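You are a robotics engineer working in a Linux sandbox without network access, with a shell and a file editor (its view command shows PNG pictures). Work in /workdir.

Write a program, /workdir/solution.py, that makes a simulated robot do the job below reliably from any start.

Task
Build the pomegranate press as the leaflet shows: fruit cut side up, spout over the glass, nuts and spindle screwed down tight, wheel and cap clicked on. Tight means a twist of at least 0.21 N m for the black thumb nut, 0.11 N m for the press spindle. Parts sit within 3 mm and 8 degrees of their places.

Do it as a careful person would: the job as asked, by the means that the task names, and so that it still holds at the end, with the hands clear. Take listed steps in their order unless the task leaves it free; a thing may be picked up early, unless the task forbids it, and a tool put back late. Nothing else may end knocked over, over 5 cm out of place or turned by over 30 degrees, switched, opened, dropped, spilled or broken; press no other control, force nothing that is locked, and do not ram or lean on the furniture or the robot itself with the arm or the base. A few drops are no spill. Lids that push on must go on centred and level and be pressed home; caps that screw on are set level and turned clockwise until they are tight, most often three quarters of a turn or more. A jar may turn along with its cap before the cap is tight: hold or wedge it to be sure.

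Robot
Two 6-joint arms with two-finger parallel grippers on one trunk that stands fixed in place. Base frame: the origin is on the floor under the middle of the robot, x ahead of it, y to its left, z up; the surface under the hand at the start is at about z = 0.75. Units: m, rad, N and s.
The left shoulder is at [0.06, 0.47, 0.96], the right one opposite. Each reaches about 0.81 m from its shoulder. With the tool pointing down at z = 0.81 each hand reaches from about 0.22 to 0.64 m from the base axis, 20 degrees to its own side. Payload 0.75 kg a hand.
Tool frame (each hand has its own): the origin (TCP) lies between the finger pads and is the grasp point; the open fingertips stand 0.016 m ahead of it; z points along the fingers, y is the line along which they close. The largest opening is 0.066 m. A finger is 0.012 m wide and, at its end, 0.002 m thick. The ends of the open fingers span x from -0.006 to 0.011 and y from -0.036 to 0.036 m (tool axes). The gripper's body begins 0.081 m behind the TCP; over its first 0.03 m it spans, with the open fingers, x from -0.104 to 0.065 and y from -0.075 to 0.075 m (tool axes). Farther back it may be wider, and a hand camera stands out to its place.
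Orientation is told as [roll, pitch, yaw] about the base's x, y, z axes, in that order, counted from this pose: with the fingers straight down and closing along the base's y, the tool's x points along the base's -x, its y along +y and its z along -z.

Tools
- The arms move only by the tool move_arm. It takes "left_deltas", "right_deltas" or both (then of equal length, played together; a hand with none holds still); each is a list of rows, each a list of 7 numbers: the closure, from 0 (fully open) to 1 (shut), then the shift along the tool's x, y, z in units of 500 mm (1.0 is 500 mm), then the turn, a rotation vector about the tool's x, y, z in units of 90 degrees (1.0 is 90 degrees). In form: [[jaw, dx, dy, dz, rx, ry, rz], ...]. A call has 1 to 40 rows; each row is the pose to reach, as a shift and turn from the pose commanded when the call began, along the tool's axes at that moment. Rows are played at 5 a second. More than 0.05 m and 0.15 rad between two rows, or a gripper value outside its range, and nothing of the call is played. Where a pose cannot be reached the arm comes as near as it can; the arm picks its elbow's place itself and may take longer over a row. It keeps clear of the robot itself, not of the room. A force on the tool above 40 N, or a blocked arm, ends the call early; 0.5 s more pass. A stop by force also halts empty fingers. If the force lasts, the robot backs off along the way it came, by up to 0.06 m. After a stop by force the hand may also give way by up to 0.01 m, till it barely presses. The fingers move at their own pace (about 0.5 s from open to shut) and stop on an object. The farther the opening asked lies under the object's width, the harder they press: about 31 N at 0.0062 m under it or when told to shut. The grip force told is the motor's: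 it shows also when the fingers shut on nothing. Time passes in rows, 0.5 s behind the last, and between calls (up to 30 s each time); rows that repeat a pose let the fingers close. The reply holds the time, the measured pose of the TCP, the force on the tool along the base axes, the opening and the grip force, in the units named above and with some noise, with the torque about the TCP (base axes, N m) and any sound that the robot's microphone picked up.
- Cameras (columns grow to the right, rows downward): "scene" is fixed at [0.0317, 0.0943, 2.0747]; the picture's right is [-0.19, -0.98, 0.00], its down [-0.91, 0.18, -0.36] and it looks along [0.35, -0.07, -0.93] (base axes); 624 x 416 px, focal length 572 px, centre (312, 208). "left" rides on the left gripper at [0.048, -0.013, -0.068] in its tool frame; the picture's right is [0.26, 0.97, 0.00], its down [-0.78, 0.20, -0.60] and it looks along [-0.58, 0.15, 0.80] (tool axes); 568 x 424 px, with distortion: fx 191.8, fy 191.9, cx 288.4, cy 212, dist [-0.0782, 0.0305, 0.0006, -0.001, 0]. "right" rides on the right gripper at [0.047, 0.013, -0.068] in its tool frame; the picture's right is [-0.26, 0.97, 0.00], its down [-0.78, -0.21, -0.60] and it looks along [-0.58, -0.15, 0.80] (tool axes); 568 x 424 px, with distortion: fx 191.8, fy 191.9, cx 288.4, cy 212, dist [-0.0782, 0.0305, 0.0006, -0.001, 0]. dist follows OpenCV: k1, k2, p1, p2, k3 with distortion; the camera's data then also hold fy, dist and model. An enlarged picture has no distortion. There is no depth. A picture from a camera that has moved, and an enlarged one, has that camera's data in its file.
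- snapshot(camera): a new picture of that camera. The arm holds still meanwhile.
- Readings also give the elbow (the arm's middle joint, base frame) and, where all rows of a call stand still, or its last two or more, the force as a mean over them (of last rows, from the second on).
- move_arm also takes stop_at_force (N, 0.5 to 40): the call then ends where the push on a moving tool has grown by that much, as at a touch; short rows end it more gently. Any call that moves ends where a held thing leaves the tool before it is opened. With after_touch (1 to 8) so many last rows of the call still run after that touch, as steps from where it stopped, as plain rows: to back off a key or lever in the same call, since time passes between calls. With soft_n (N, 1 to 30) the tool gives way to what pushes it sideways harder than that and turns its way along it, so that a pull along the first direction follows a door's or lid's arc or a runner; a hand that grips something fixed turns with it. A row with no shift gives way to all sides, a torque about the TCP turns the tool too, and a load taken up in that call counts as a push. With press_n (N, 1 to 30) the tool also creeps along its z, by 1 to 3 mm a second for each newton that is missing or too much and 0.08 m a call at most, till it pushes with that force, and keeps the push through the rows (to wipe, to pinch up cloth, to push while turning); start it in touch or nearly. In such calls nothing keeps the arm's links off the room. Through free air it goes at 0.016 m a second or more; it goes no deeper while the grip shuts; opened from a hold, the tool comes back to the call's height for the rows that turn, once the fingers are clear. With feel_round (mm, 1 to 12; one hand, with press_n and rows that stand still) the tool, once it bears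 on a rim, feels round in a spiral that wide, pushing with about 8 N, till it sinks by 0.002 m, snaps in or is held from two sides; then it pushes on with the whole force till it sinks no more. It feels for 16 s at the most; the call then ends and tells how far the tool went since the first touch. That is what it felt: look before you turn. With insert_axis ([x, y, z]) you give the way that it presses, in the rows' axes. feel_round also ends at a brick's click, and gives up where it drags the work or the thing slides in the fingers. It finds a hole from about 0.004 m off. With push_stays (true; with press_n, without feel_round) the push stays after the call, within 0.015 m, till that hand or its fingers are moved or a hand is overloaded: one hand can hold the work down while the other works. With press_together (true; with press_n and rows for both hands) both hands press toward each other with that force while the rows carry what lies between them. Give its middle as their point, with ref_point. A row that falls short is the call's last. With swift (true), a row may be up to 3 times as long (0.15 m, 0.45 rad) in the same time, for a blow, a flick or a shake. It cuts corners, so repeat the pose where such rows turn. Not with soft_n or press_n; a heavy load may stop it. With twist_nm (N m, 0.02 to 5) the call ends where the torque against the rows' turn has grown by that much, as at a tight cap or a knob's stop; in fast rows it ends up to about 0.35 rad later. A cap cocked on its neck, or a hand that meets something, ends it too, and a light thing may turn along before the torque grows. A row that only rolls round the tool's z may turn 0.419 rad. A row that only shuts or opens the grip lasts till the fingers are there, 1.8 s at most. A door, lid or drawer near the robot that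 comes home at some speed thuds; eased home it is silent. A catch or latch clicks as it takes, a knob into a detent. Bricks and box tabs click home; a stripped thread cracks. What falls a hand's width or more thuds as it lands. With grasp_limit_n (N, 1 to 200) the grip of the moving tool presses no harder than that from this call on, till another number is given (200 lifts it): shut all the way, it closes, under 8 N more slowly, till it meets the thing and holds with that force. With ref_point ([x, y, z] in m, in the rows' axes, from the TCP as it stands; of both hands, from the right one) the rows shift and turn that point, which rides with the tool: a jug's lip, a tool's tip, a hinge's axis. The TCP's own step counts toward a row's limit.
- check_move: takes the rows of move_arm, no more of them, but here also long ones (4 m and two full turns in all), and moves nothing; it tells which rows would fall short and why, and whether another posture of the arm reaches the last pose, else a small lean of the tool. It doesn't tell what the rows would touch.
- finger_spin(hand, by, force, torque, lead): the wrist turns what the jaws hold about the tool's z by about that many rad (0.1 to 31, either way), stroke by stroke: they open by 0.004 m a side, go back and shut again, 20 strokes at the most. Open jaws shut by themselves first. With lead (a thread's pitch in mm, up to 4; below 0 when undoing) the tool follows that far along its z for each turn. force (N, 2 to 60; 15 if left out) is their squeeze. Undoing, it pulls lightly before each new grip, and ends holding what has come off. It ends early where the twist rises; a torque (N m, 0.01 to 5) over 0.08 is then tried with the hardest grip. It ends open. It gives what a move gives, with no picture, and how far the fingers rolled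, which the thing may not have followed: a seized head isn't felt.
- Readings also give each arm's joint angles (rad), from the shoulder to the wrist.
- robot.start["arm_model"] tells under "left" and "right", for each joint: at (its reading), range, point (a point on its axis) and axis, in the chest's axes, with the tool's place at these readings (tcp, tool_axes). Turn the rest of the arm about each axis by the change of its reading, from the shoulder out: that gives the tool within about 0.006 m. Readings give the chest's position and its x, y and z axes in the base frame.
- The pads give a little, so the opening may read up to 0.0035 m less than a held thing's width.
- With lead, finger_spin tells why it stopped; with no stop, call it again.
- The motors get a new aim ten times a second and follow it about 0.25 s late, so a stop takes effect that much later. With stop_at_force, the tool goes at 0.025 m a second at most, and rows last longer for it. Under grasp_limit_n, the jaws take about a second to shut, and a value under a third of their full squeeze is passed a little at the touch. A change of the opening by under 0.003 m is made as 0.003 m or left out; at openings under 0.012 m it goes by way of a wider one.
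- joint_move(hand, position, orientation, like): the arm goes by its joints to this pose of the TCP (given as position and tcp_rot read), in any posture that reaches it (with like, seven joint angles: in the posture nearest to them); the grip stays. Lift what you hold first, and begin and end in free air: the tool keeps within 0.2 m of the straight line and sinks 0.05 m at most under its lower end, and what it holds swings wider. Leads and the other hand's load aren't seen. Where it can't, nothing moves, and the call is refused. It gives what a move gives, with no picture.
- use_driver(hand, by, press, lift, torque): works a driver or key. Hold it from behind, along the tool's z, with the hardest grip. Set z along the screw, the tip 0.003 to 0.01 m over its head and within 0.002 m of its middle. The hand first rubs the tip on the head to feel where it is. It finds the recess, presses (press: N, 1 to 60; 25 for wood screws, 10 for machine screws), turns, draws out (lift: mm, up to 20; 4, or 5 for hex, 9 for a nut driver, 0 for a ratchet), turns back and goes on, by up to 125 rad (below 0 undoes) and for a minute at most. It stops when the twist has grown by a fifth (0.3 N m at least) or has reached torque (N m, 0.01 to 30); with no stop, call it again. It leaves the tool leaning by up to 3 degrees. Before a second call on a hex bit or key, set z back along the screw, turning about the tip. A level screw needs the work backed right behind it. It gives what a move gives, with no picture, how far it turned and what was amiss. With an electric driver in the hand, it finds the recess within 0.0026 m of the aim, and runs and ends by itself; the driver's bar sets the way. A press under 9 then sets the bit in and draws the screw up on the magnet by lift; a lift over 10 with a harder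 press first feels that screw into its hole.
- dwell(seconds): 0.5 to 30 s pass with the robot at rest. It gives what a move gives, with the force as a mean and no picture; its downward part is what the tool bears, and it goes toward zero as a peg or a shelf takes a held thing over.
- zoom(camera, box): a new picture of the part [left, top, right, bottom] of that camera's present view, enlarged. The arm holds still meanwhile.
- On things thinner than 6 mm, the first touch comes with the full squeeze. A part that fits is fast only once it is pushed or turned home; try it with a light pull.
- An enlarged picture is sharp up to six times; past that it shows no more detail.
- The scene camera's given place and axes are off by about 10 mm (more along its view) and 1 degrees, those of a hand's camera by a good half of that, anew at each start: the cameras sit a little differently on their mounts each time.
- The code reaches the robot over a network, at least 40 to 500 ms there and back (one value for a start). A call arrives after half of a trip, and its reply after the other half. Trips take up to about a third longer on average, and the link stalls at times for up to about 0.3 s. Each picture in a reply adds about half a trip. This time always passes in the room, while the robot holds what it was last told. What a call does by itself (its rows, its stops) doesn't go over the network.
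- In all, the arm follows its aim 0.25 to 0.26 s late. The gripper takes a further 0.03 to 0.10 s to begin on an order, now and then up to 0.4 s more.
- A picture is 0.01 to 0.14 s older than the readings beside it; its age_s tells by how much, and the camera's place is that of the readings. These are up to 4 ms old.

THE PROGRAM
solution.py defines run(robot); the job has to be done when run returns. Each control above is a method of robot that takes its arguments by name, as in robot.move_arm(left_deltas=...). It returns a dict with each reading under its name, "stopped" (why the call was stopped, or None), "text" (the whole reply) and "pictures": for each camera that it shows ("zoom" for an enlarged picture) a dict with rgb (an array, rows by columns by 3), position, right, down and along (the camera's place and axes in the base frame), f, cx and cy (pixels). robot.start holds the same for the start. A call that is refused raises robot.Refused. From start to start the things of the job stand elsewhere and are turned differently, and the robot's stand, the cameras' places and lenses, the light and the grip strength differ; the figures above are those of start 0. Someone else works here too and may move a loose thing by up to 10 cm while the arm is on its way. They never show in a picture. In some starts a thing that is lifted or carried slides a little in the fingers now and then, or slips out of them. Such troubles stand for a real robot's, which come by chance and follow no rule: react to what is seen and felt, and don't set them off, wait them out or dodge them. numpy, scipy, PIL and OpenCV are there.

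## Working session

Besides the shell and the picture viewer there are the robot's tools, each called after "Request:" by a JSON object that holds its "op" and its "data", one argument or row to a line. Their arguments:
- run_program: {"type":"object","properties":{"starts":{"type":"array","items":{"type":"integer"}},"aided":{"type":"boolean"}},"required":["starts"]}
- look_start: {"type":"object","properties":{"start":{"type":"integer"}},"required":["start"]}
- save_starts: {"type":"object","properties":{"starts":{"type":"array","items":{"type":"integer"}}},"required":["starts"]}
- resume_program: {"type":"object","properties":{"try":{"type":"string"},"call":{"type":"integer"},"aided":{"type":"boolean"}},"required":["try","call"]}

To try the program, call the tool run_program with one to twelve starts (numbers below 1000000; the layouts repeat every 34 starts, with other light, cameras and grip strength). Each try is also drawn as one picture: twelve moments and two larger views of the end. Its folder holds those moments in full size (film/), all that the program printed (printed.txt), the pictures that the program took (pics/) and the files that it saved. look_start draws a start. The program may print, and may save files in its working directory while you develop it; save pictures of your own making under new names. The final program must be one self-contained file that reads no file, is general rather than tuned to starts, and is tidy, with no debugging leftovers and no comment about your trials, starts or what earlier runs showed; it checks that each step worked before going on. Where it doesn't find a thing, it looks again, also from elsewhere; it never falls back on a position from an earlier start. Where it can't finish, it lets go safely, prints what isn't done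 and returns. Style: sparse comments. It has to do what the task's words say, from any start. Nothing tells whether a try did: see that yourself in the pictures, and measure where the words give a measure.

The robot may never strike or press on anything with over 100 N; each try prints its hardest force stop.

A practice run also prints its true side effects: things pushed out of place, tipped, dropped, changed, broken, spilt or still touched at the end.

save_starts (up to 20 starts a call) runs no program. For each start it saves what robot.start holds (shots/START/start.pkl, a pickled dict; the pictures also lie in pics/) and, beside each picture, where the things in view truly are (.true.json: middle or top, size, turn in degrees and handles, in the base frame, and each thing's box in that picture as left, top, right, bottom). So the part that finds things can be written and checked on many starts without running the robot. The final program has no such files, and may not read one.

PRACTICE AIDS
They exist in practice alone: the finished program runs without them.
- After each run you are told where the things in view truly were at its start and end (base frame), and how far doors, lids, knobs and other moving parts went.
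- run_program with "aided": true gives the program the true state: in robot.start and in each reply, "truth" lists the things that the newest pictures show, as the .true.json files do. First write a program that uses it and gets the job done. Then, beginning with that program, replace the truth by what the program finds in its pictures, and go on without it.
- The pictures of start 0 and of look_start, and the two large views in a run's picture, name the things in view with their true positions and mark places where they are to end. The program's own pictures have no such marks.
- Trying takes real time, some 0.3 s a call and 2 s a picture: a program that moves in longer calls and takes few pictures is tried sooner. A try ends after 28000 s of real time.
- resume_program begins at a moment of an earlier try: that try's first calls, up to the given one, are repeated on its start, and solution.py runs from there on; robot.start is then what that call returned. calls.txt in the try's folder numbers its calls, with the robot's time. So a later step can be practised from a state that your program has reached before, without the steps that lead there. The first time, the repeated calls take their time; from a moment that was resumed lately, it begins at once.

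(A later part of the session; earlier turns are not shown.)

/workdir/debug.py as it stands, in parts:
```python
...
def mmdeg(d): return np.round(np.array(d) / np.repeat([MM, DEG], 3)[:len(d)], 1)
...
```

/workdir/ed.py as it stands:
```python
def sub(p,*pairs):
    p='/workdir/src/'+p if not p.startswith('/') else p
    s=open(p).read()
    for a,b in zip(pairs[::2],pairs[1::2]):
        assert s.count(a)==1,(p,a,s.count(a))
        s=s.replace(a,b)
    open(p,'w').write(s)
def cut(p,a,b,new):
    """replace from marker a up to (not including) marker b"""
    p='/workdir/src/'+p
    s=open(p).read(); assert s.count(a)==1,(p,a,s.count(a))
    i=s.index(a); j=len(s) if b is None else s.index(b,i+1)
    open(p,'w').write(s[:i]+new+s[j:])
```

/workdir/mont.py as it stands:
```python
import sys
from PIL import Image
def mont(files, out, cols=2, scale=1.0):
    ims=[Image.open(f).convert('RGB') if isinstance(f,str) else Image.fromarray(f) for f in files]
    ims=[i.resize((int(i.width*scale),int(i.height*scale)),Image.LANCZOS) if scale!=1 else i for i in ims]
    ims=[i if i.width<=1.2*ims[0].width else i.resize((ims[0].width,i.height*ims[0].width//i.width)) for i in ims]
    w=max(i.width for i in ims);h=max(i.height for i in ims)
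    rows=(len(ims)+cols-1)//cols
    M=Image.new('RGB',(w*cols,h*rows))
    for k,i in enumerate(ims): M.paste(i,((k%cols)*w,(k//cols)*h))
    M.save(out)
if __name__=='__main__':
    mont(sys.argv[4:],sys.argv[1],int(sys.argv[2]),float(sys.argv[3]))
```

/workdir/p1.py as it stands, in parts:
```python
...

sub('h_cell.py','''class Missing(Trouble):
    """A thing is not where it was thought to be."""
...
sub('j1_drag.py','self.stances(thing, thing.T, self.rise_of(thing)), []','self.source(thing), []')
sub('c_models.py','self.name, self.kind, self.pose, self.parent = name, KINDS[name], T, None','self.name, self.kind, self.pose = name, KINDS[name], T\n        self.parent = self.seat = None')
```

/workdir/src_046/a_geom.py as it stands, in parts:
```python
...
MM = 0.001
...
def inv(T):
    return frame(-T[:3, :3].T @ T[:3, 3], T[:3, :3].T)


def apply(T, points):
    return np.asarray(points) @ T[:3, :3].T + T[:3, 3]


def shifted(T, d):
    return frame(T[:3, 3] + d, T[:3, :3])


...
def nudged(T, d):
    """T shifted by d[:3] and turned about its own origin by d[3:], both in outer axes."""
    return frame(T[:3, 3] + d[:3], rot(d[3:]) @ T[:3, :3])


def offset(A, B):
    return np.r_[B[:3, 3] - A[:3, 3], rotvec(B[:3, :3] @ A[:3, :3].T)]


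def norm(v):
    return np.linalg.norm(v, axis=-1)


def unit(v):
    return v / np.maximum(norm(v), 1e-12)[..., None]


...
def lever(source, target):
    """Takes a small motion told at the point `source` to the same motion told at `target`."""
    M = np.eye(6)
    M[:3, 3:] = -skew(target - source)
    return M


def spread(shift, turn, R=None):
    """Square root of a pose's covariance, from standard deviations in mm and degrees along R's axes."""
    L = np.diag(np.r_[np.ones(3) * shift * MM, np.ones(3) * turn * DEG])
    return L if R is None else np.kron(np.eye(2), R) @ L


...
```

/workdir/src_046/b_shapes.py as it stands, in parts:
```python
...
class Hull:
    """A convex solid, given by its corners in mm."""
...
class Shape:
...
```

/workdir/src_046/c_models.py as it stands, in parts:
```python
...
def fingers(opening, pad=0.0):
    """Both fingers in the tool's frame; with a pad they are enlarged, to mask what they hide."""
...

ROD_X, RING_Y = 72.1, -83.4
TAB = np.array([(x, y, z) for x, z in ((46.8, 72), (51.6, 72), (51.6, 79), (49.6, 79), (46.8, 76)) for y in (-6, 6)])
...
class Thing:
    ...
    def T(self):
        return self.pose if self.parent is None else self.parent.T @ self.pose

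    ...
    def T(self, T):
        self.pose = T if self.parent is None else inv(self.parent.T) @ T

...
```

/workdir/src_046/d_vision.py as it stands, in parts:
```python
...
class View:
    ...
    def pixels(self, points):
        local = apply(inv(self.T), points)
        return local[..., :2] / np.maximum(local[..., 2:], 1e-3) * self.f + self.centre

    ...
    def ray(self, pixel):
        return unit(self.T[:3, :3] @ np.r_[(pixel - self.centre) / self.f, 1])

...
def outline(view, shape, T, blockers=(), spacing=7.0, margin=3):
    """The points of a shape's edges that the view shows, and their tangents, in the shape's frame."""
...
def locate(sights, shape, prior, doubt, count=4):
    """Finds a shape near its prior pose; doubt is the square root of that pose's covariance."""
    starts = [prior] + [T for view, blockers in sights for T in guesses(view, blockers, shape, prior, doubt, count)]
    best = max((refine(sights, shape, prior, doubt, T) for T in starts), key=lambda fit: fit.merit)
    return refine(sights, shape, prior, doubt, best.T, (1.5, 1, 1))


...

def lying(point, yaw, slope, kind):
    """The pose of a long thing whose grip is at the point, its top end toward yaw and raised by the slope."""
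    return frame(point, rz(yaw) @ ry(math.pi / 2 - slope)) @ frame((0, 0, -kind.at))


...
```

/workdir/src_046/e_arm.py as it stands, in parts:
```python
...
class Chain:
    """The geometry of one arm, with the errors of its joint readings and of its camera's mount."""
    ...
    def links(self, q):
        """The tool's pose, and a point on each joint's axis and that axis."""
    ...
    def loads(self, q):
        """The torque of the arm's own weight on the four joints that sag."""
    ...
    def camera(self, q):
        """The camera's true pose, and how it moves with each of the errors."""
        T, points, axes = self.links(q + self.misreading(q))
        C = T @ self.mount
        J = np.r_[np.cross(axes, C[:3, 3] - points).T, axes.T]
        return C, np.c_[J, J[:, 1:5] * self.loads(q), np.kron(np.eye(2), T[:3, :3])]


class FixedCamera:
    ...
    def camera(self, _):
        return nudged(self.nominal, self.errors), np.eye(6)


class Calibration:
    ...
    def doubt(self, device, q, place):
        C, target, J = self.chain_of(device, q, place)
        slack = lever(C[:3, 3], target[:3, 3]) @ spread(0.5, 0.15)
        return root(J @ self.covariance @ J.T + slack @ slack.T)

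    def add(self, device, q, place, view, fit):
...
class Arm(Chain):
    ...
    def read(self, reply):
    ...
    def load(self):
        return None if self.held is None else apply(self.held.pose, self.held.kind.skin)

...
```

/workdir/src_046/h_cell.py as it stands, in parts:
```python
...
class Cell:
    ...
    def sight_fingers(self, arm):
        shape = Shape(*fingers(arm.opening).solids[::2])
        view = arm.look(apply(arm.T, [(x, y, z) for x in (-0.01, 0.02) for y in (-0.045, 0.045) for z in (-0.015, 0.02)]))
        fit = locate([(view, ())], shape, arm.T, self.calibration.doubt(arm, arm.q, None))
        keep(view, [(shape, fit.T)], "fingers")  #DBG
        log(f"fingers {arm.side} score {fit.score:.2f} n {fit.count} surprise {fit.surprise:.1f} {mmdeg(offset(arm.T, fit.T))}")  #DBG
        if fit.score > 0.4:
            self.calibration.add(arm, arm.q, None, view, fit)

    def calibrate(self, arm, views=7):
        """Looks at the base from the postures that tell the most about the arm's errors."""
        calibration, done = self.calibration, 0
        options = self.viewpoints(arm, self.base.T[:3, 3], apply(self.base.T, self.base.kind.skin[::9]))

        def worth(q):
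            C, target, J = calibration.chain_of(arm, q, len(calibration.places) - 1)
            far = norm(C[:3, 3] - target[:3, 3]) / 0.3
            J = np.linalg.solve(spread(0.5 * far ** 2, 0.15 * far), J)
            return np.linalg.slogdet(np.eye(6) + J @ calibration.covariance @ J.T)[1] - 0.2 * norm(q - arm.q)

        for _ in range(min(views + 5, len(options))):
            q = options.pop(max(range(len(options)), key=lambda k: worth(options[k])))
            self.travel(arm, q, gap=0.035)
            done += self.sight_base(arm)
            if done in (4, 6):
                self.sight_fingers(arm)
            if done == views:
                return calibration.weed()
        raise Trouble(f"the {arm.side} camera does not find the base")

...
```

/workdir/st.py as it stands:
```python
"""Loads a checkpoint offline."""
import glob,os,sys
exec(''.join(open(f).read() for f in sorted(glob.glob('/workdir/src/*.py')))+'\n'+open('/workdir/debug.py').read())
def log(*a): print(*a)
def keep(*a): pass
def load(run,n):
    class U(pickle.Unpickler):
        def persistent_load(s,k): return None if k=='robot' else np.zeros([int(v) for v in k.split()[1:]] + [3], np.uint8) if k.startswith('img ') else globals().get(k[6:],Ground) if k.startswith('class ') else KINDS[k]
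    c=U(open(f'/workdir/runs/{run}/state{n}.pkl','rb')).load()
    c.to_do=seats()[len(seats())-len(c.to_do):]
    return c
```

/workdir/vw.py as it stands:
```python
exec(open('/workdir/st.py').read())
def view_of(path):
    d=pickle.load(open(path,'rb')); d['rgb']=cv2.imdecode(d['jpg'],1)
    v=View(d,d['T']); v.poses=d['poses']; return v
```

```bash
cd /workdir && export OMP_NUM_THREADS=1 OPENBLAS_NUM_THREADS=1 && cat ed.py && python - <<'E'
exec(open('ed.py').read())
sub('d_vision.py','''def lying(point, yaw, slope, kind):''','''def darkness(view, shape, T):
    """How much darker the picture is just inside the silhouette of a shape of convex solids than just outside it."""
    mask = np.zeros(view.rgb.shape[:2], np.float32)
    for solid in shape.solids:
        cv2.fillConvexPoly(mask, cv2.convexHull(np.int32(view.pixels(apply(T, solid.corners)) * 16)), 1, shift=4)
    rim = cv2.GaussianBlur(mask, (0, 0), 3) - mask
    return (rim * np.minimum(view.smooth.max(2), 130)).sum() / np.abs(rim).sum()


def lying(point, yaw, slope, kind):''')
sub('h_cell.py','''        fit = locate([(view, ())], shape, arm.T, self.calibration.doubt(arm, arm.q, None))
''','''        doubt, nearer = 2 * self.calibration.doubt(arm, arm.q, None), unit(view.eye - arm.T[:3, 3])
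        fits = [locate([(view, ())], shape, shifted(arm.T, d * MM * nearer), doubt, count)
                for d in range(-9, 10, 3) for count in (0, 2)]
        fit = max(fits, key=lambda fit: darkness(view, shape, fit.T) + 5 * fit.score)
''')
E
cat > t_fing.py <<'E'
exec(open('vw.py').read())
import time
shape = Shape(*fingers(0.066).solids[::2])
rng=np.random.default_rng(0)
files=sorted(glob.glob('runs/04[46]_*/k/*_fingers.pkl'))[int(sys.argv[1])::2]
bad=[0,0]; n=0; tt=0
for f in files:
    v=view=view_of(f); T0=v.poses[0]
    def new(prior,doubt):
        nearer=unit(v.eye-prior[:3,3])
        fits = [locate([(view, ())], shape, shifted(prior, d * MM * nearer), 2*doubt, count)
                for d in range(-9, 10, 3) for count in (0, 2)]
        return max(fits, key=lambda fit: darkness(view, shape, fit.T) + 5 * fit.score)
    D=lever(v.eye,T0[:3,3])@spread([0.8,0.8,1.0],0.3,v.T[:3,:3])
    ref=new(T0,D); ref=new(ref.T,D)
    out=[]; b0=bad[1]
    for k in range(3):
        prior=nudged(ref.T,lever(v.eye,T0[:3,3])@spread([2,2,4],0.4,v.T[:3,:3])@rng.normal(size=6))
        a=locate([(v,())],shape,prior,D); t=time.time(); b=new(prior,D); tt+=time.time()-t
        n+=1
        for i,x in enumerate((a,b)): bad[i]+= norm(offset(ref.T,x.T)[:3])>0.7*MM
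        out.append(f"{a.score:.2f}/{b.score:.2f} {norm(offset(ref.T,b.T)[:3])*1e3:.1f}")
    if bad[1]>b0 or norm(offset(T0,ref.T)[:3])>0.6*MM: print(f[5:-12], f"{ref.score:.2f} {darkness(v,shape,T0):.1f} {darkness(v,shape,ref.T):.1f}", mmdeg(offset(T0,ref.T)), out)
print(bad,n,tt/n)
E
(python t_fing.py 0 > t0.txt & python t_fing.py 1 > t1.txt; wait); cat t0.txt t1.txt | cut -c1-170
```

```text
def sub(p,*pairs):
    p='/workdir/src/'+p if not p.startswith('/') else p
    s=open(p).read()
    for a,b in zip(pairs[::2],pairs[1::2]):
        assert s.count(a)==1,(p,a,s.count(a))
        s=s.replace(a,b)
    open(p,'w').write(s)
def cut(p,a,b,new):
    """replace from marker a up to (not including) marker b"""
    p='/workdir/src/'+p
    s=open(p).read(); assert s.count(a)==1,(p,a,s.count(a))
    i=s.index(a); j=len(s) if b is None else s.index(b,i+1)
    open(p,'w').write(s[:i]+new+s[j:])
044_start17/k/014 0.62 16.3 20.9 [-7.4 -0.6  5.5  0.5  0.2 -1.1] ['0.62/0.63 0.1', '0.66/0.63 0.1', '0.62/0.63 0.1']
044_start40/k/005 0.63 22.3 23.0 [-0.1  0.   0.1 -0.  -0.1  0.2] ['0.62/0.63 0.0', '0.62/0.60 8.3', '0.62/0.63 0.1']
046_start17/k/014 0.62 15.2 20.4 [-7.4 -0.6  5.4  0.5  0.2 -1.1] ['0.63/0.63 0.1', '0.62/0.63 0.0', '0.51/0.63 0.1']
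046_start22/k/014 0.69 17.4 24.6 [-1.7 -1.9  2.   0.1 -0.3  0.6] ['0.69/0.69 0.0', '0.50/0.69 0.0', '0.67/0.68 0.0']
046_start25/k/014 0.62 21.6 23.9 [-7.7 -1.   5.1  0.6  0.1 -1.2] ['0.61/0.62 0.0', '0.25/0.62 0.0', '0.61/0.62 0.0']
046_start48/k/014 0.53 18.9 19.0 [-1.3  2.9  6.9 -0.4 -0.2 -1. ] ['0.53/0.53 0.1', '0.23/0.53 0.0', '0.53/0.53 0.0']
046_start49/k/005 0.60 23.5 23.1 [ 0.1 -0.1 -0.  -0.1 -0.2 -0. ] ['0.60/0.50 9.5', '0.59/0.60 0.1', '0.60/0.60 0.0']
046_start53/k/014 0.61 17.5 26.2 [-2.2  0.2  3.9 -0.2 -0.3 -0.9] ['0.30/0.61 0.0', '0.61/0.61 0.0', '0.61/0.61 0.1']
[np.int64(34), np.int64(2)] 144 0.6896875335110558
046_start22/k/008 0.56 24.3 24.8 [-4.7  1.   3.4 -0.4  0.1  1.6] ['0.48/0.61 6.3', '0.55/0.61 6.3', '0.54/0.61 6.2']
046_start23/k/017 0.61 16.1 16.3 [-2.2 -6.2  7.5  0.3  0.1 -1.5] ['0.60/0.61 0.1', '0.60/0.61 0.0', '0.46/0.61 0.0']
046_start49/k/017 0.58 17.7 19.1 [-7.  -1.6  6.4  0.5  0.1 -1.2] ['0.59/0.58 0.0', '0.61/0.58 0.0', '0.58/0.58 0.0']
046_start53/k/017 0.61 16.6 25.4 [-1.   1.7  3.2 -0.4 -0.1 -0.8] ['0.39/0.61 0.1', '0.61/0.61 0.0', '0.61/0.61 0.0']
[np.int64(41), np.int64(3)] 144 0.6936658968528112
```

```bash
cd /workdir && export OMP_NUM_THREADS=1 OPENBLAS_NUM_THREADS=1 && python - <<'E'
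exec(open('ed.py').read())
sub('d_vision.py','''    """How much darker the picture is just inside the silhouette of a shape of convex solids than just outside it."""''',
'''    """How much more dark grey the picture shows just inside the silhouette of convex solids than just outside it."""''',
'''    return (rim * np.minimum(view.smooth.max(2), 130)).sum() / np.abs(rim).sum()''',
'''    dark = np.clip((110 - view.smooth.max(2)) / 30, 0, 1) * np.clip((28 - np.ptp(view.smooth, axis=2)) / 12, 0, 1)
    return -(rim * dark).sum() / np.maximum(rim, 0).sum()''')
sub('h_cell.py','darkness(view, shape, fit.T) + 5 * fit.score','darkness(view, shape, fit.T) + 0.3 * fit.score')
sub('/workdir/t_fing.py','+ 5 * fit.score','+ 0.3 * fit.score',"{darkness(v,shape,T0):.1f} {darkness(v,shape,ref.T):.1f}","{darkness(v,shape,T0):.2f} {darkness(v,shape,ref.T):.2f}")
E
(python t_fing.py 0 > t0.txt & python t_fing.py 1 > t1.txt; wait); cat t0.txt t1.txt | cut -c1-170
```

```text
044_start17/k/014 0.69 0.30 0.30 [ 0.1  0.1 -0.1  0.1 -0.2  0. ] ['0.68/0.69 0.0', '0.49/0.69 0.0', '0.67/0.62 9.3']
046_start17/k/014 0.62 0.25 0.36 [-7.4 -0.6  5.4  0.5  0.2 -1.1] ['0.63/0.63 0.1', '0.62/0.63 0.1', '0.51/0.63 0.1']
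046_start22/k/014 0.69 0.37 0.56 [-1.7 -1.9  2.   0.1 -0.3  0.6] ['0.69/0.69 0.0', '0.50/0.69 0.0', '0.67/0.68 0.0']
046_start26/k/014 0.58 0.26 0.25 [-0.   0.1 -0.2  0.2  0.2  0.1] ['0.56/0.58 0.0', '0.57/0.49 1.3', '0.56/0.58 0.0']
046_start48/k/014 0.53 0.19 0.28 [-1.3  2.9  6.9 -0.4 -0.2 -1. ] ['0.53/0.53 0.1', '0.23/0.53 0.1', '0.53/0.53 0.1']
046_start53/k/014 0.61 0.34 0.53 [-2.2  0.2  3.9 -0.2 -0.3 -0.9] ['0.30/0.61 0.0', '0.61/0.61 0.0', '0.61/0.61 0.0']
[np.int64(34), np.int64(2)] 144 0.9514185206757652
046_start23/k/017 0.54 0.21 0.22 [ 0.  -0.   0.   0.   0.1  0.1] ['0.53/0.60 10.0', '0.53/0.54 0.1', '0.49/0.54 0.0']
046_start48/k/017 0.57 0.28 0.30 [-2.9 -3.9  5.5  0.1  0.1 -1.1] ['0.44/0.57 0.0', '0.25/0.57 0.1', '0.57/0.57 0.0']
046_start53/k/017 0.61 0.33 0.49 [-1.   1.7  3.2 -0.4 -0.1 -0.9] ['0.39/0.61 0.0', '0.61/0.61 0.0', '0.60/0.61 0.0']
[np.int64(41), np.int64(1)] 144 0.9495015558269289
```

```bash
cd /workdir && export OMP_NUM_THREADS=1 OPENBLAS_NUM_THREADS=1 && cat > t_fing2.py <<'E'
exec(open('vw.py').read())
shape = Shape(*fingers(0.066).solids[::2])
ims=[]
for f in ['046_start17/k/014','046_start48/k/014','046_start48/k/017','046_start26/k/014']:
    v=view=view_of('runs/'+f+'_fingers.pkl'); T0=v.poses[0]
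    img=np.uint8(255*(v.rgb/255.)**0.6)
    for T,col in ((T0,(0,255,0)),):
        p,_=outline(v,shape,T,(),4)
        for u in np.round(v.pixels(apply(T,p))).astype(int): img[u[1],u[0]]=col
    dark = np.clip((110 - view.smooth.max(2)) / 30, 0, 1) * np.clip((28 - np.ptp(view.smooth, axis=2)) / 12, 0, 1)
    ims.append(np.vstack([img[::-1,::-1,::-1],np.uint8(np.dstack([dark[::-1,::-1]*255]*3))]))
cv2.imwrite('/tmp/m.png',cv2.resize(np.hstack([cv2.resize(i,(568,840)) for i in ims]),None,fx=0.7,fy=0.7,interpolation=cv2.INTER_AREA))
E
python t_fing2.py
```

```text
(no output)
```

View /tmp/m.png

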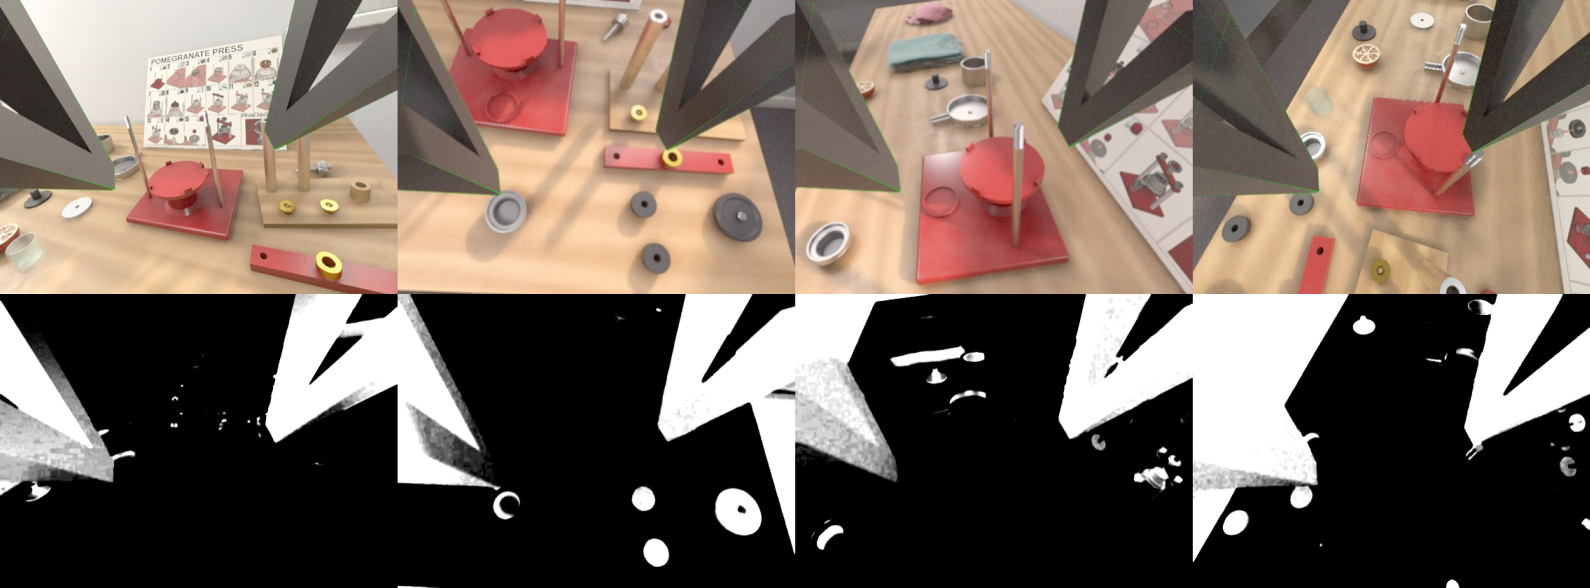

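```bash
cd /workdir && export OMP_NUM_THREADS=1 OPENBLAS_NUM_THREADS=1 && cat > t.py <<'E'
exec(open('vw.py').read())
def back(f,pts,off):
    v=view_of('runs/'+f+'_fingers.pkl'); T=v.poses[0]; h,w=v.rgb.shape[:2]
    eye=apply(inv(T),v.eye)
    for x,y in pts:
        px=np.array([w-1-(x-off[0])*w/852,h-1-(y-off[1])*h/630]); d=T[:3,:3].T@v.ray(px)
        side=np.sign((eye+d*0.08)[1])
        n=np.array([0,side,5.5/55.5]); p0=np.array([0,side*0.033,0.0155])
        t=(p0-eye)@n/(d@n); print(f,(eye+t*d)*1e3)
back('046_start22/k/005',[(668,365),(790,100),(850,207),(245,227),(75,0),(175,0)],(0,0))
back('046_start23/k/017',[(1052,327),(925,100),(855,180),(1487,230),(1690,30)],(852,0))
back('046_start53/k/008',[(655,957),(790,680),(850,847),(238,860),(20,660),(150,630)],(0,630))
E
python t.py
```

```text
046_start22/k/005 [  6.7 -34.4   1.9]
046_start22/k/005 [ -8.8 -37.8 -32.9]
046_start22/k/005 [ 15.6 -38.5 -40.3]
046_start22/k/005 [ 2.3 34.8 -3. ]
046_start22/k/005 [  4.8  38.5 -40. ]
046_start22/k/005 [ -7.7  37.9 -34.1]
046_start23/k/017 [ 2.1 34.9 -3.2]
046_start23/k/017 [-12.8  37.9 -34.2]
046_start23/k/017 [  5.4  38.5 -39.7]
046_start23/k/017 [  2.6 -34.9  -4. ]
046_start23/k/017 [ 11.8 -39.  -45.4]
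046_start53/k/008 [  2.  -34.9  -3.2]
046_start53/k/008 [-16.7 -38.2 -37. ]
046_start53/k/008 [ 10.3 -38.3 -38.3]
046_start53/k/008 [ 1.9 34.8 -3.1]
046_start53/k/008 [  8.8  38.6 -41.2]
046_start53/k/008 [ -7.1  38.2 -37. ]
```

```bash
cd /workdir && export OMP_NUM_THREADS=1 OPENBLAS_NUM_THREADS=1 && cat > t.py <<'E'
exec(open('vw.py').read())
xs=np.arange(-25,25,0.1); zs=np.arange(18,-45,-0.1)
X,Z=np.meshgrid(xs,zs)
out=[]
for hand in (('005','008'),('014','017')):
  for side in (-1,1):
    acc=0;n=0
    for f in sorted(glob.glob('runs/046_*/k/*_fingers.pkl')):
        if f[-15:-12] not in hand or '53' in f or '22' in f: continue
        v=view_of(f); T=v.poses[0]
        P=np.stack([X,side*(33+(15.5-Z)*5.5/55.5),Z],-1)*MM
        px=np.float32(v.pixels(apply(T,P)))
        acc=acc+np.minimum(cv2.remap(v.smooth,px,None,cv2.INTER_LINEAR),130);n+=1
    im=np.uint8(acc/n*1.9)[...,::-1].copy()
    for x in range(-20,21,10): im[::6,int((x+25)*10)]=(0,255,0)
    for z in range(10,-41,-10): im[int((18-z)*10),::6]=(0,255,0)
    out.append(im)
cv2.imwrite('/tmp/m.png',np.hstack(out))
E
python t.py
```

```text
(no output)
```

View /tmp/m.png

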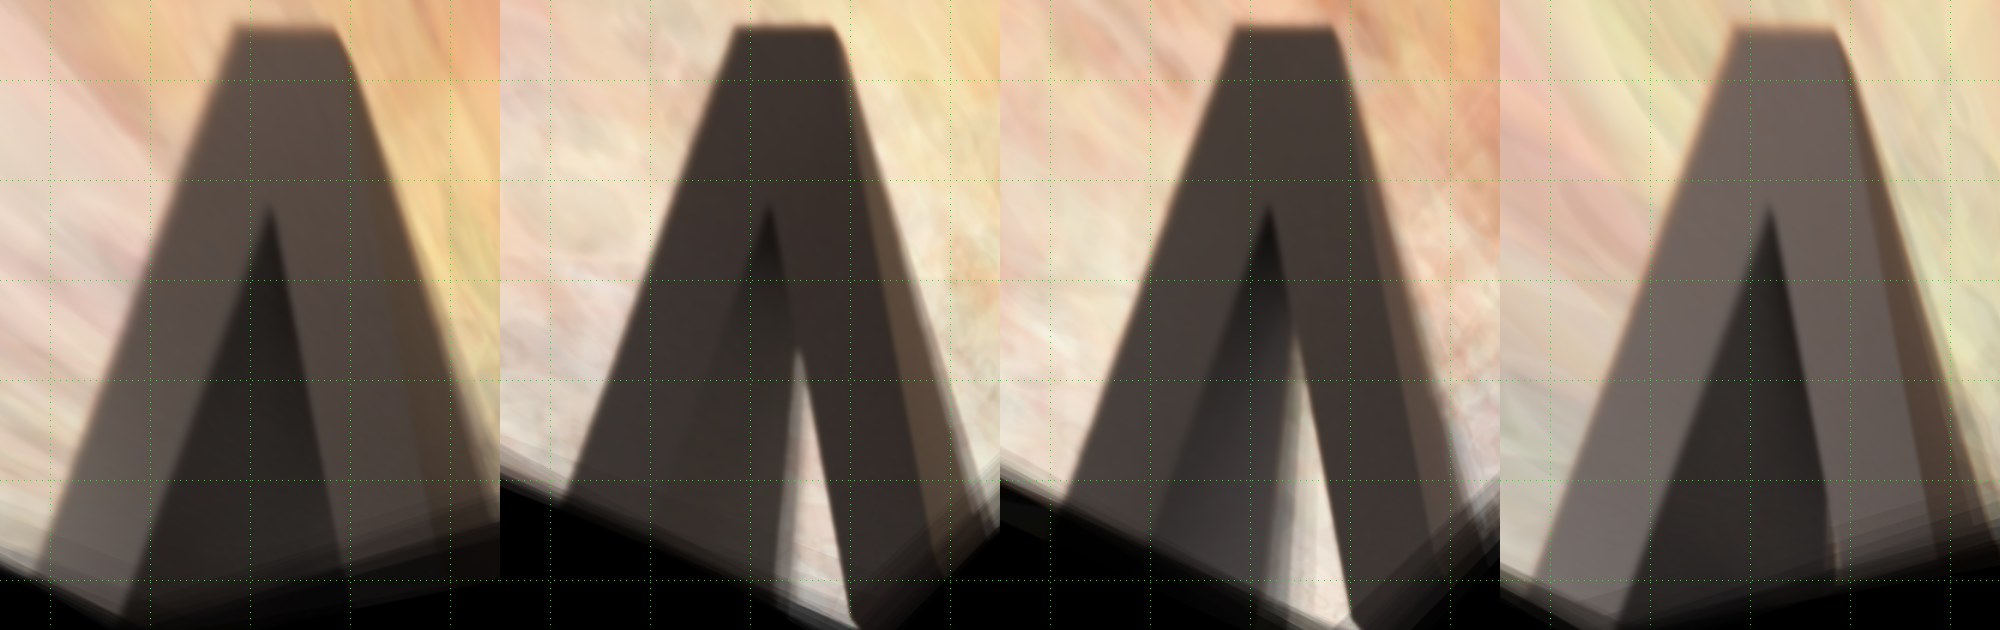

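```bash
cd /workdir && export OMP_NUM_THREADS=1 OPENBLAS_NUM_THREADS=1 && python - <<'E'
exec(open('ed.py').read())
cut('d_vision.py','def darkness(view','def lying(','')
sub('h_cell.py','''        shape = Shape(*fingers(arm.opening).solids[::2])
''','''        shape = Shape(*fingers(arm.opening).solids[::2], *finger_windows(arm.opening))
''','''        fits = [locate([(view, ())], shape, shifted(arm.T, d * MM * nearer), doubt, count)
                for d in range(-9, 10, 3) for count in (0, 2)]
        fit = max(fits, key=lambda fit: darkness(view, shape, fit.T) + 0.3 * fit.score)
''','''        fits = [locate([(view, ())], shape, shifted(arm.T, d * MM * nearer), doubt) for d in range(-9, 10, 3)]
        fit = max(fits, key=lambda fit: fit.score)
''')
sub('c_models.py','''ROD_X, RING_Y = 72.1''','''def finger_windows(opening):
    corners = ((2, 1.6, -1.8), (-11.8, 5.4, -40), (9.4, 5.4, -40))
    return [Hull([(x, side * (opening / MM / 2 + y + depth), z) for x, y, z in corners for depth in (0, 3)]) for side in (-1, 1)]


ROD_X, RING_Y = 72.1''')
sub('/workdir/t_fing.py','shape = Shape(*fingers(0.066).solids[::2])','shape = Shape(*fingers(0.066).solids[::2],*finger_windows(0.066))','''2*doubt, count)
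                for d in range(-9, 10, 3) for count in (0, 2)]''','2*doubt) for d in range(-9,10,3)]','darkness(view, shape, fit.T) + 0.3 * fit.score','fit.score',"{darkness(v,shape,T0):.2f} {darkness(v,shape,ref.T):.2f}","",'print(bad,n,tt/n)','print(bad,n,tt/n,np.round(sorted(sc)[:5],2)*100)','bad=[0,0];','bad=[0,0]; sc=[];','    out=[];','    sc.append(ref.score);out=[];')
E
(python t_fing.py 0 > t0.txt & python t_fing.py 1 > t1.txt; wait); cat t0.txt t1.txt | cut -c1-170
```

```text
046_start22/k/014 0.70  [-1.9 -1.9  2.2 -0.1 -0.2  0.4] ['0.70/0.70 0.0', '0.46/0.70 0.0', '0.69/0.70 0.0']
046_start53/k/014 0.56  [-2.2  0.2  4.  -0.2 -0.4 -1. ] ['0.22/0.56 0.0', '0.56/0.56 0.0', '0.55/0.56 0.0']
[np.int64(38), np.int64(0)] 144 0.5913573619392183 [48. 48. 48. 50. 51.]
046_start53/k/017 0.57  [-1.1  1.8  3.3 -0.5 -0.1 -0.9] ['0.19/0.57 0.0', '0.57/0.57 0.0', '0.56/0.57 0.0']
[np.int64(38), np.int64(0)] 144 0.5914386775758531 [49. 50. 51. 52. 53.]
```

```bash
cd /workdir && export OMP_NUM_THREADS=1 OPENBLAS_NUM_THREADS=1 && python - <<'E'
exec(open('ed.py').read())
sub('h_cell.py','''        if fit.score > 0.4:
            self.calibration.add(arm, arm.q, None, view, fit)
''','''        if fit.score > 0.38:
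            self.calibration.add(arm, arm.q, None, view, fit)
        return fit.score > 0.38
''','calibration, done = self.calibration, 0','calibration, done, fingers_seen = self.calibration, 0, 0','''            if done in (4, 6):
                self.sight_fingers(arm)
''','''            if done >= 3 and fingers_seen < 3:
                fingers_seen += self.sight_fingers(arm)
''')
E
cat > t.py <<'E'
exec(open('vw.py').read())
shape = Shape(*fingers(0.066).solids[::2],*finger_windows(0.066))
for run in sorted(glob.glob('runs/046_*')):
    n=min(int(f.split('state')[1][:-4]) for f in glob.glob(run+'/state*.pkl'))
    c=load(run[5:],n); cal=c.calibration
    print(run[-7:], len(cal.sightings), np.array(cal.misfits), *[a.nominal_mount[:3,:3].T@a.errors[10:13]*1e3 for a in c.arms])
arm=c.arms[1]
for k in ('014','017'):
    v=view_of(f'{run}/k/{k}_fingers.pkl'); v.T=arm.camera(arm.q)[0]; view=v
    doubt, nearer = 2 * cal.doubt(arm, arm.q, None), unit(view.eye - arm.T[:3, 3])
    fit=max([locate([(view, ())], shape, shifted(arm.T, d * MM * nearer), doubt) for d in range(-9, 10, 3)],key=lambda f:f.score)
    print(fit.score,mmdeg(offset(arm.T,fit.T)))
    cal.add(arm,arm.q,None,v,fit); print(np.array(cal.misfits), arm.nominal_mount[:3,:3].T@arm.errors[10:13]*1e3)
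E
python t.py
```

```text
start17 18 [0.1 2.2 3.3 1.5 1.3 2.6 1.6 1.5 1.4 2.1 1.7 1.3 1.1 1.3 1.5 0.6 0.8 0.6] [-3.1  1.5  0.7] [0.3 3.9 7.2]
start20 18 [0.2 1.5 2.6 1.9 1.9 1.3 0.9 1.3 0.8 1.  1.  1.4 0.5 1.3 0.8 0.8 1.3 0.9] [ 1.1 -8.3  6.2] [-10.1  -2.7  -3.7]
start21 19 [0.2 2.1 1.7 1.7 1.4 1.1 0.7 0.6 1.2 1.4 3.2 2.3 1.5 1.1 1.3 0.5 0.8 0.9 1.2] [-1.5 -1.1  6.6] [-2.5  1.9  4. ]
start22 16 [0.4 1.1 2.  1.8 0.6 0.9 0.7 0.6 1.9 0.7 4.1 1.9 1.1 1.2 1.4 2. ] [-8.4 -4.  -5.2] [2.4 3.5 1.4]
start23 19 [0.4 1.6 1.9 1.  1.  0.8 0.7 1.4 1.  0.9 2.9 0.9 1.1 0.9 0.9 1.2 1.2 0.6 0.6] [-0.7  2.8  0.7] [-4.7  5.1 -5. ]
start24 19 [0.2 1.4 1.2 1.5 1.3 1.1 1.1 0.9 1.3 0.7 2.  1.4 1.5 1.2 1.5 0.7 0.9 1.4 1.5] [-6.3 -4.7  3.5] [ -4.8   0.9 -10.2]
start25 19 [0.4 1.1 0.8 1.7 0.9 1.  0.9 0.3 1.  0.9 2.1 1.3 2.1 0.6 1.2 0.8 0.9 0.9 0.8] [ 1.1 -0.1 -1.6] [-0.6  5.4 -0. ]
start26 18 [0.3 1.3 1.2 1.3 0.9 0.6 0.7 0.9 0.7 1.4 1.8 2.2 2.3 0.6 0.7 2.1 1.1 1. ] [ 5.  -2.3  2.5] [1.9 8.9 4.7]
start40 19 [0.1 2.  2.1 1.  1.  1.5 0.6 0.7 0.8 1.  1.1 1.3 0.9 1.2 1.  0.5 0.5 1.2 0.3] [ -1.6   3.  -13.2] [-1.3  0.4 -4.8]
start48 19 [0.2 1.4 1.3 1.  1.2 0.9 0.6 0.5 1.2 0.7 2.7 0.6 1.5 1.  1.  0.9 0.6 0.7 0.9] [ -2.6  -3.6 -14.6] [ 4.4  5.7 -5. ]
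start49 19 [0.4 1.3 1.5 1.1 0.9 1.5 0.9 0.5 1.2 0.6 1.3 1.3 1.9 0.6 0.8 0.7 0.5 1.1 0.9] [ 4.8 -2.9 -3. ] [-4.5  7.5 -9.1]
start53 16 [0.7 1.9 0.5 1.2 0.8 0.3 0.4 0.7 0.9 0.8 2.1 3.2 2.4 1.5 1.7 2.5] [-5.6  2.2  5.5] [ 7.8 -2.5 -7.5]
0.5571780933374764 [ 2.6  3.5  2.5 -0.2  0.3  0.2]
[0.6 1.9 0.6 1.6 0.7 0.4 0.7 0.7 1.  0.7 3.4 6.6 2.4 2.1 5.5 3.7 1.8] [ 4.1 -2.1 -4.5]
0.5688603022396639 [0.1 0.2 0.1 0.  0.1 0. ]
[0.6 1.9 0.6 1.6 0.7 0.4 0.7 0.7 1.  0.7 3.5 6.7 2.5 2.1 5.7 3.8 1.  0.9] [ 4.  -2.1 -4.4]
```

```bash
cd /workdir && grep -E "^(sight|fingers)" runs/046_start53/log.txt | tail -9; echo; grep -E "^(sight|fingers)" runs/046_start22/log.txt | tail -9; python mont.py /tmp/m.png 4 0.85 runs/046_start53/k/01[0-8]_cal.jpg
```

```text
sight right score 0.37 n 320 surprise 3.0 [ 2.3 25.2  2.5  3.3  1.3 -0.4]
sight right score 0.46 n 524 surprise 19.3 [ -5.  -11.7   6.1   0.2  -0.5  -1.1]
sight right score 0.38 n 529 surprise 13.8 [ 0.6 -9.5 -2.6 -0.3 -0.2 -1.1]
sight right score 0.42 n 358 surprise 4.4 [-2.6 -0.5  0.6  0.1  0.3  0.1]
fingers right score 0.35 n 238 surprise 15.3 [-3.3 -0.3 -1.2  0.   0.2  1.2]
sight right score 0.46 n 487 surprise 4.5 [-0.9 -1.3  0.2  0.1  0.2 -0.1]
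sight right score 0.46 n 484 surprise 3.0 [ 0.7  1.9  1.2  0.3 -0.1  0.1]
fingers right score 0.35 n 237 surprise 18.8 [-2.1  2.6 -0.9  0.1  0.2  1.2]
sight right score 0.40 n 510 surprise 4.9 [ 0.6 -1.9 -0.1 -0.1 -0.1 -0.1]

sight right score 0.44 n 303 surprise 2.6 [-8.2 -7.2 -1.7 -1.1 -0.5 -1.5]
sight right score 0.52 n 442 surprise 8.1 [12.8 -3.7  4.  -0.5 -2.   0.2]
sight right score 0.42 n 517 surprise 5.6 [-1.4  0.2 -2.1 -0.1 -0.1  0.3]
sight right score 0.56 n 547 surprise 28.8 [-2.5  6.1  6.7  0.7 -0.4  0.3]
fingers right score 0.50 n 230 surprise 12.4 [-2.1 -0.5 -0.6  0.5  0.  -0.5]
sight right score 0.59 n 547 surprise 12.0 [-2.1  0.3  1.3  0.2  0.  -0.2]
sight right score 0.59 n 428 surprise 7.2 [ 0.1 -0.6  1.7 -0.1 -0.  -0. ]
fingers right score 0.70 n 216 surprise 25.1 [-0.1 -0.8  2.7 -0.1 -0.1  0.2]
sight right score 0.60 n 487 surprise 7.6 [ 0.3  0.1  1.6  0.1 -0.1 -0. ]
```

View /tmp/m.png

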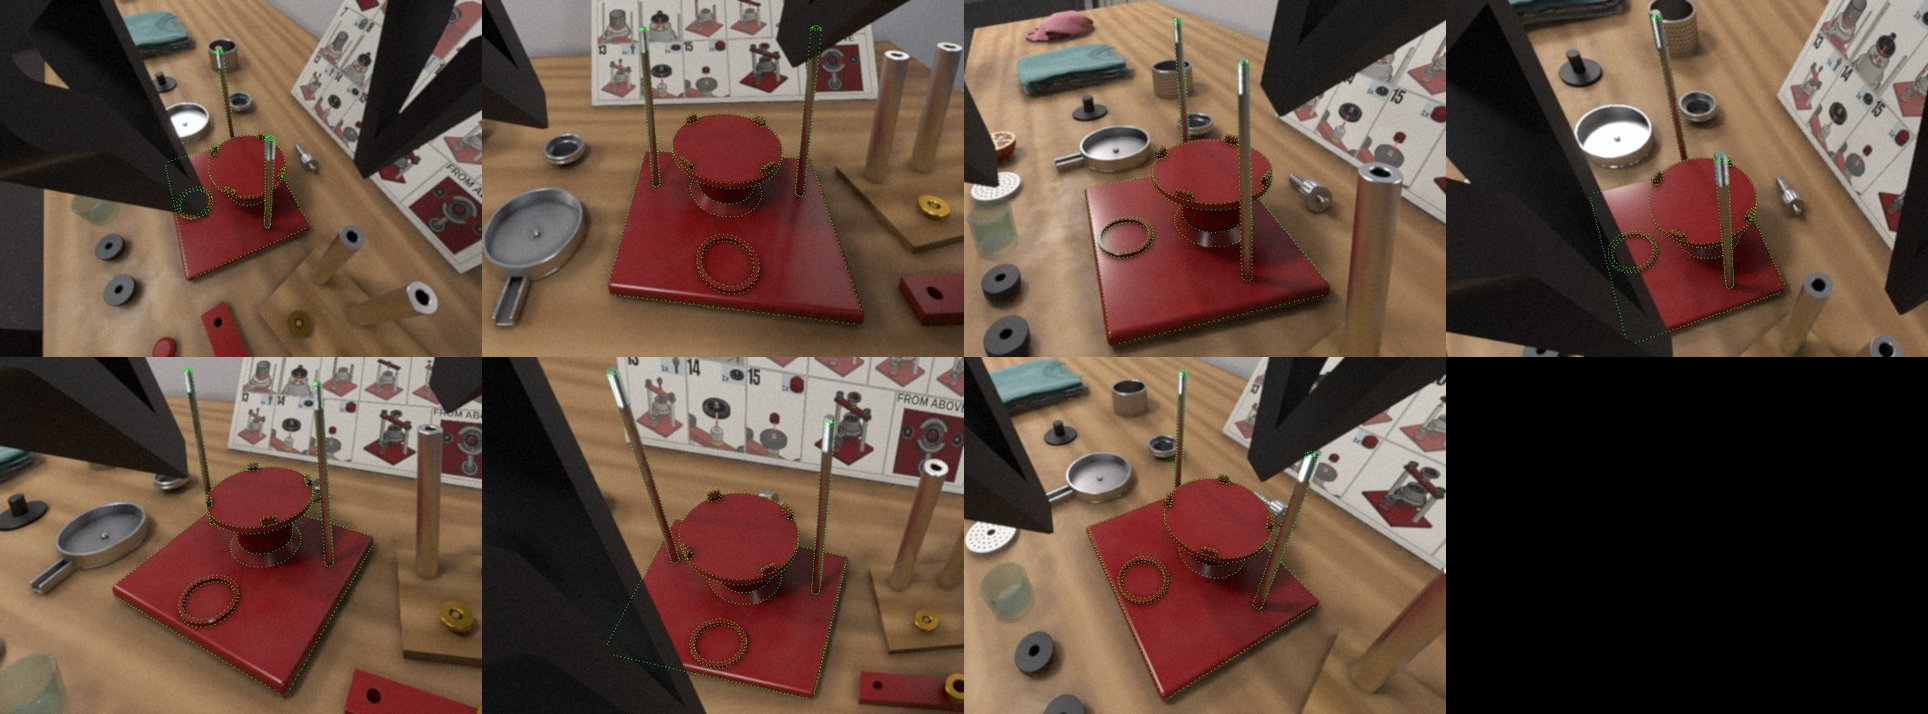

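```bash
cd /workdir && export OMP_NUM_THREADS=1 OPENBLAS_NUM_THREADS=1 && cat > t_cal.py <<'E'
exec(open('vw.py').read())
from scipy.optimize import least_squares
shape = Shape(*fingers(0.066).solids[::2],*finger_windows(0.066))
data=[]
for run in sorted(glob.glob('runs/046_*'))+sorted(glob.glob('runs/043_*')):
    st=glob.glob(run+'/state*.pkl')
    if not st: continue
    n=min(int(f.split('state')[1][:-4]) for f in st)
    c=load(run[5:],n); cal=c.calibration
    for arm,ks in zip(c.arms,(('005','008'),('014','017'))):
        S=[s for s in cal.sightings if s[0] is arm and s[2] is not None]
        for k in ks:
            try: v=view_of(f'{run}/k/{k}_fingers.pkl')
            except Exception: continue
            v.T=arm.camera(arm.q)[0]; view=v
            doubt, nearer = 2 * lever(v.eye,arm.T[:3,3])@spread(0.8,0.3), unit(view.eye - arm.T[:3, 3])
            fit=max([locate([(view, ())], shape, shifted(arm.T, d * MM * nearer), doubt) for d in range(-6, 7, 3)],key=lambda f:f.score)
            cal.solve,so=(lambda:None),cal.solve
            cal.add(arm,arm.q,None,v,fit); S.append(cal.sightings[-1])
        data.append((run[5:]+arm.side[0],arm.side,arm.sign,arm.shoulder,arm.nominal_mount,arm.errors,arm.guess,arm.doubt,cal.places[0],[s[1:] for s in S]))
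pickle.dump(data,open('calall.pkl','wb')); print(len(data))
E
python t_cal.py
cat > t_cal2.py <<'E'
exec(open('vw.py').read())
from scipy.optimize import least_squares
data=pickle.load(open('calall.pkl','rb'))
def fit(d,extra,sig):
    name,side,sign,sh,nm,err,guess,doubt,place,S=d
    a=Chain.__new__(Chain); a.side,a.sign,a.shoulder,a.nominal_mount=side,sign,sh,nm
    Di=np.linalg.inv(doubt)
    qs=[s[0] for s in S if s[1] is not None]
    L=[a.loads(s[0]) for s in S]
    def res(x,parts=False):
        e=x[:16]; P=nudged(place,x[16:22]); y=x[22:]
        r=[Di@(e-guess),x[16:22]/np.array([1e-3,1e-3,.5e-3,5e-4,5e-4,3e-3]),y/np.array(sig)]
        M=nudged(nm,e[10:])
        for i,(q,pl,seen,w) in enumerate(S):
            m=e[:6].copy(); m[1:5]+=e[6:10]*L[i]
            m+=extra(a,q,L[i],y,qs[i-1] if 0<i<len(qs) else q)
            T=a.links(q+m)[0]; C=T@M
            r.append(w@np.kron(np.eye(2),C[:3,:3].T)@offset(T if pl is None else P,C@seen))
        return r if parts else np.concatenate(r)
    x0=np.r_[err,np.zeros(6+len(sig))]
    x=x0
    for _ in range(3):
        r=res(x); J=np.stack([(res(x+1e-6*d)-r)/1e-6 for d in np.eye(len(x))],1); x=x-np.linalg.lstsq(J,r,rcond=None)[0]
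    r=res(x); return r@r,x
E=np.eye(6)
def l6(a,q):
    T=a.links(q)[0]; return -T[2,1]*a.sign
models={'none':(lambda a,q,L,y,p:0,[]),
 'play4':(lambda a,q,L,y,p:E[3]*y[0]*np.tanh(L[2]/0.05),[0.02]),
 'play5':(lambda a,q,L,y,p:E[4]*y[0]*np.tanh(L[3]/0.05),[0.02]),
 'sag6':(lambda a,q,L,y,p:E[5]*y[0]*l6(a,q),[0.02]),
 'dir':(lambda a,q,L,y,p:y[0]*np.sign(q-p),[0.01]),
 'gain':(lambda a,q,L,y,p:y*(q-(0.8,0.3,1.3,0,1.5,0.8)),[0.01]*6),
 'gain6':(lambda a,q,L,y,p:E[5]*y[0]*q[5],[0.01]),
}
print(list(models))
tot=0
for d in data[int(sys.argv[1])::2]:
    o=[fit(d,*m) for m in models.values()]; tot=tot+np.array([c for c,x in o])
    print(d[0],' '.join(f"{c:.0f}"+(f"({x[22]*1e3:.0f})" if len(x)==23 else '') for c,x in o), o[0][1][6:10]*1e3)
print(tot)
E
(python t_cal2.py 0 > t0.txt & python t_cal2.py 1 > t1.txt; wait); cat t0.txt t1.txt | cut -c1-170
```

```text
48
['none', 'play4', 'play5', 'sag6', 'dir', 'gain', 'gain6']
046_start17l 49 46(-2) 39(9) 49(-4) 49(0) 44 49(-1) [0.2 1.  2.2 1.7]
046_start20l 38 35(2) 37(0) 38(-2) 37(0) 31 37(-0) [-0.1 -2.7  3.4  4.5]
046_start21l 32 31(1) 31(0) 31(-7) 31(0) 27 29(-2) [-0.  -0.9 -0.6  0.5]
046_start22l 42 42(-1) 41(1) 42(-2) 42(-0) 40 42(-1) [ 0.1 -2.2 -3.8  2.4]
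046_start23l 19 19(-0) 19(0) 19(-7) 18(-0) 17 18(-1) [-0.2 -2.7 -0.3  0.9]
046_start24l 28 28(-0) 28(0) 28(2) 28(0) 23 28(0) [ 0.  -1.1 -1.8  4.2]
046_start25l 16 16(-1) 16(3) 16(-2) 16(0) 14 16(-0) [-0.1 -1.6 -2.9  1. ]
046_start26l 14 14(0) 14(0) 14(-0) 14(-0) 13 14(-0) [ 0.1 -1.   0.3 -0.6]
046_start40l 27 27(1) 27(0) 27(-6) 26(-0) 24 25(-1) [-0.1 -0.7 -2.3 -0.2]
046_start48l 35 35(-1) 35(0) 35(-4) 35(0) 34 34(-1) [ 0.  -1.3 -1.3 -0.3]
046_start49l 20 20(1) 19(1) 20(-5) 20(0) 18 20(-0) [ 0.  -1.3 -3.4  0.9]
046_start53l 16 16(0) 16(-0) 16(-0) 16(0) 15 16(-0) [-0.1 -1.7 -0.3  0.8]
043_start1l 16 16(0) 16(-3) 16(-2) 16(-0) 16 16(-0) [ 0.1 -1.9 -2.   1. ]
043_start10l 37 37(0) 36(1) 37(-5) 37(-0) 33 36(-1) [ 0.2 -0.8 -2.8  1.2]
043_start13l 29 29(-1) 28(1) 29(-8) 28(-0) 27 27(-1) [ 0.  -1.4 -2.6  2.8]
043_start14l 35 34(1) 35(-0) 35(-8) 34(0) 29 32(-2) [ 0.1 -0.4  6.  -3.2]
043_start15l 32 32(0) 32(0) 32(-8) 32(-0) 27 31(-1) [-0.  -0.6 -0.6  0.5]
043_start16l 30 30(0) 30(1) 30(-4) 30(-0) 26 29(-0) [ 0.1 -1.4 -0.1 -2.7]
043_start17l 45 44(-1) 35(9) 45(-3) 42(-1) 41 44(-1) [ 0.1  0.4 -0.2  0.9]
043_start18l 29 29(-1) 29(-0) 29(-3) 28(0) 26 28(-1) [-0.1 -1.   0.2  1.5]
043_start19l 14 13(-1) 14(1) 14(-3) 14(-0) 13 14(-1) [ 0.  -2.1 -2.6  1. ]
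043_start2l 19 19(0) 19(-0) 19(-3) 19(0) 18 19(-0) [-0.  -2.4  1.2 -0.3]
043_start3l 30 29(-1) 30(1) 30(-5) 30(-0) 27 29(-1) [ 0.  -1.9 -1.   0.4]
043_start5l 20 19(-1) 20(0) 20(-3) 20(0) 19 20(0) [-0.  -2.8 -1.5  3.2]
[672.3 660.1 647.2 670.9 659.9 601.7 653.4]
['none', 'play4', 'play5', 'sag6', 'dir', 'gain', 'gain6']
046_start17r 18 18(1) 18(1) 18(-8) 18(-0) 15 16(-1) [-0.1 -0.2 -3.4  3.9]
046_start20r 29 28(-1) 29(3) 29(-3) 29(-0) 28 29(-0) [ 0.3 -1.5 -4.6  0.4]
046_start21r 35 35(-0) 34(4) 35(-6) 35(-0) 31 33(-1) [-0.2 -2.7 -5.5 -0.1]
046_start22r 42 41(1) 41(1) 42(-9) 42(0) 34 37(-2) [ 0.3 -0.5  3.5  2.5]
046_start23r 27 27(0) 26(2) 27(-2) 27(0) 25 27(-0) [ 0.  -1.   2.2  2.7]
046_start24r 33 33(-0) 32(11) 33(3) 33(0) 28 33(-0) [-0.1 -2.4 -2.1  0.1]
046_start25r 24 23(1) 23(1) 24(-3) 23(-0) 22 23(-0) [-0.  -2.2  3.3  1.9]
046_start26r 31 31(0) 31(0) 31(2) 29(-0) 26 31(-0) [-0.3 -2.8 -2.8  1.1]
046_start40r 16 16(-0) 16(2) 16(-4) 16(0) 15 16(-1) [-0.1  0.1 -5.  -0.3]
046_start48r 22 21(-1) 22(0) 22(-1) 22(-0) 21 22(-0) [-0.1 -2.2  0.6  2. ]
046_start49r 19 19(0) 19(0) 19(2) 19(-0) 16 19(1) [-0.1 -1.8 -4.5 -0.3]
046_start53r 130 128(-2) 130(0) 129(-19) 124(1) 102 116(-4) [ 0.  -0.7  1.7  1.3]
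043_start1r 12 12(-0) 12(0) 12(-2) 12(0) 12 12(-0) [-0.  -1.6 -0.2 -0.1]
043_start10r 20 20(0) 20(1) 20(-1) 20(-0) 19 20(-0) [-0.1 -2.4 -3.5 -1.4]
043_start13r 46 45(-1) 45(2) 46(-7) 46(0) 44 44(-1) [ 0.2 -0.2 -4.7  1.2]
043_start14r 14 14(0) 13(1) 14(4) 12(-0) 11 14(0) [-0.2 -3.  -0.3 -0. ]
043_start15r 20 20(0) 20(1) 20(1) 20(-0) 14 20(0) [-0.2 -1.8 -4.7 -0.1]
043_start16r 23 21(1) 23(0) 23(0) 23(-0) 20 23(0) [-0.  -0.4 -0.8  3.2]
043_start17r 19 18(1) 19(-0) 19(-4) 19(0) 16 17(-1) [-0.1 -0.5 -3.6  2.6]
043_start18r 32 32(0) 30(2) 32(-5) 31(-0) 29 32(-0) [-0.1 -4.  -2.3 -0.6]
043_start19r 18 18(-0) 17(1) 18(-2) 17(-0) 16 18(-0) [-0.1 -0.9  0.3  0.8]
043_start2r 17 17(1) 16(1) 17(-3) 15(-0) 16 17(-0) [-0.1 -2.  -2.1  2.4]
043_start3r 25 24(1) 25(0) 25(2) 24(0) 24 25(0) [ 0.2 -1.6  1.4 -1.5]
043_start5r 23 23(-0) 23(1) 23(-8) 23(0) 20 22(-1) [ 0.  -0.9 -1.2  2.6]
[694.7 684.9 683.8 692.5 678.4 603.1 666.5]
```

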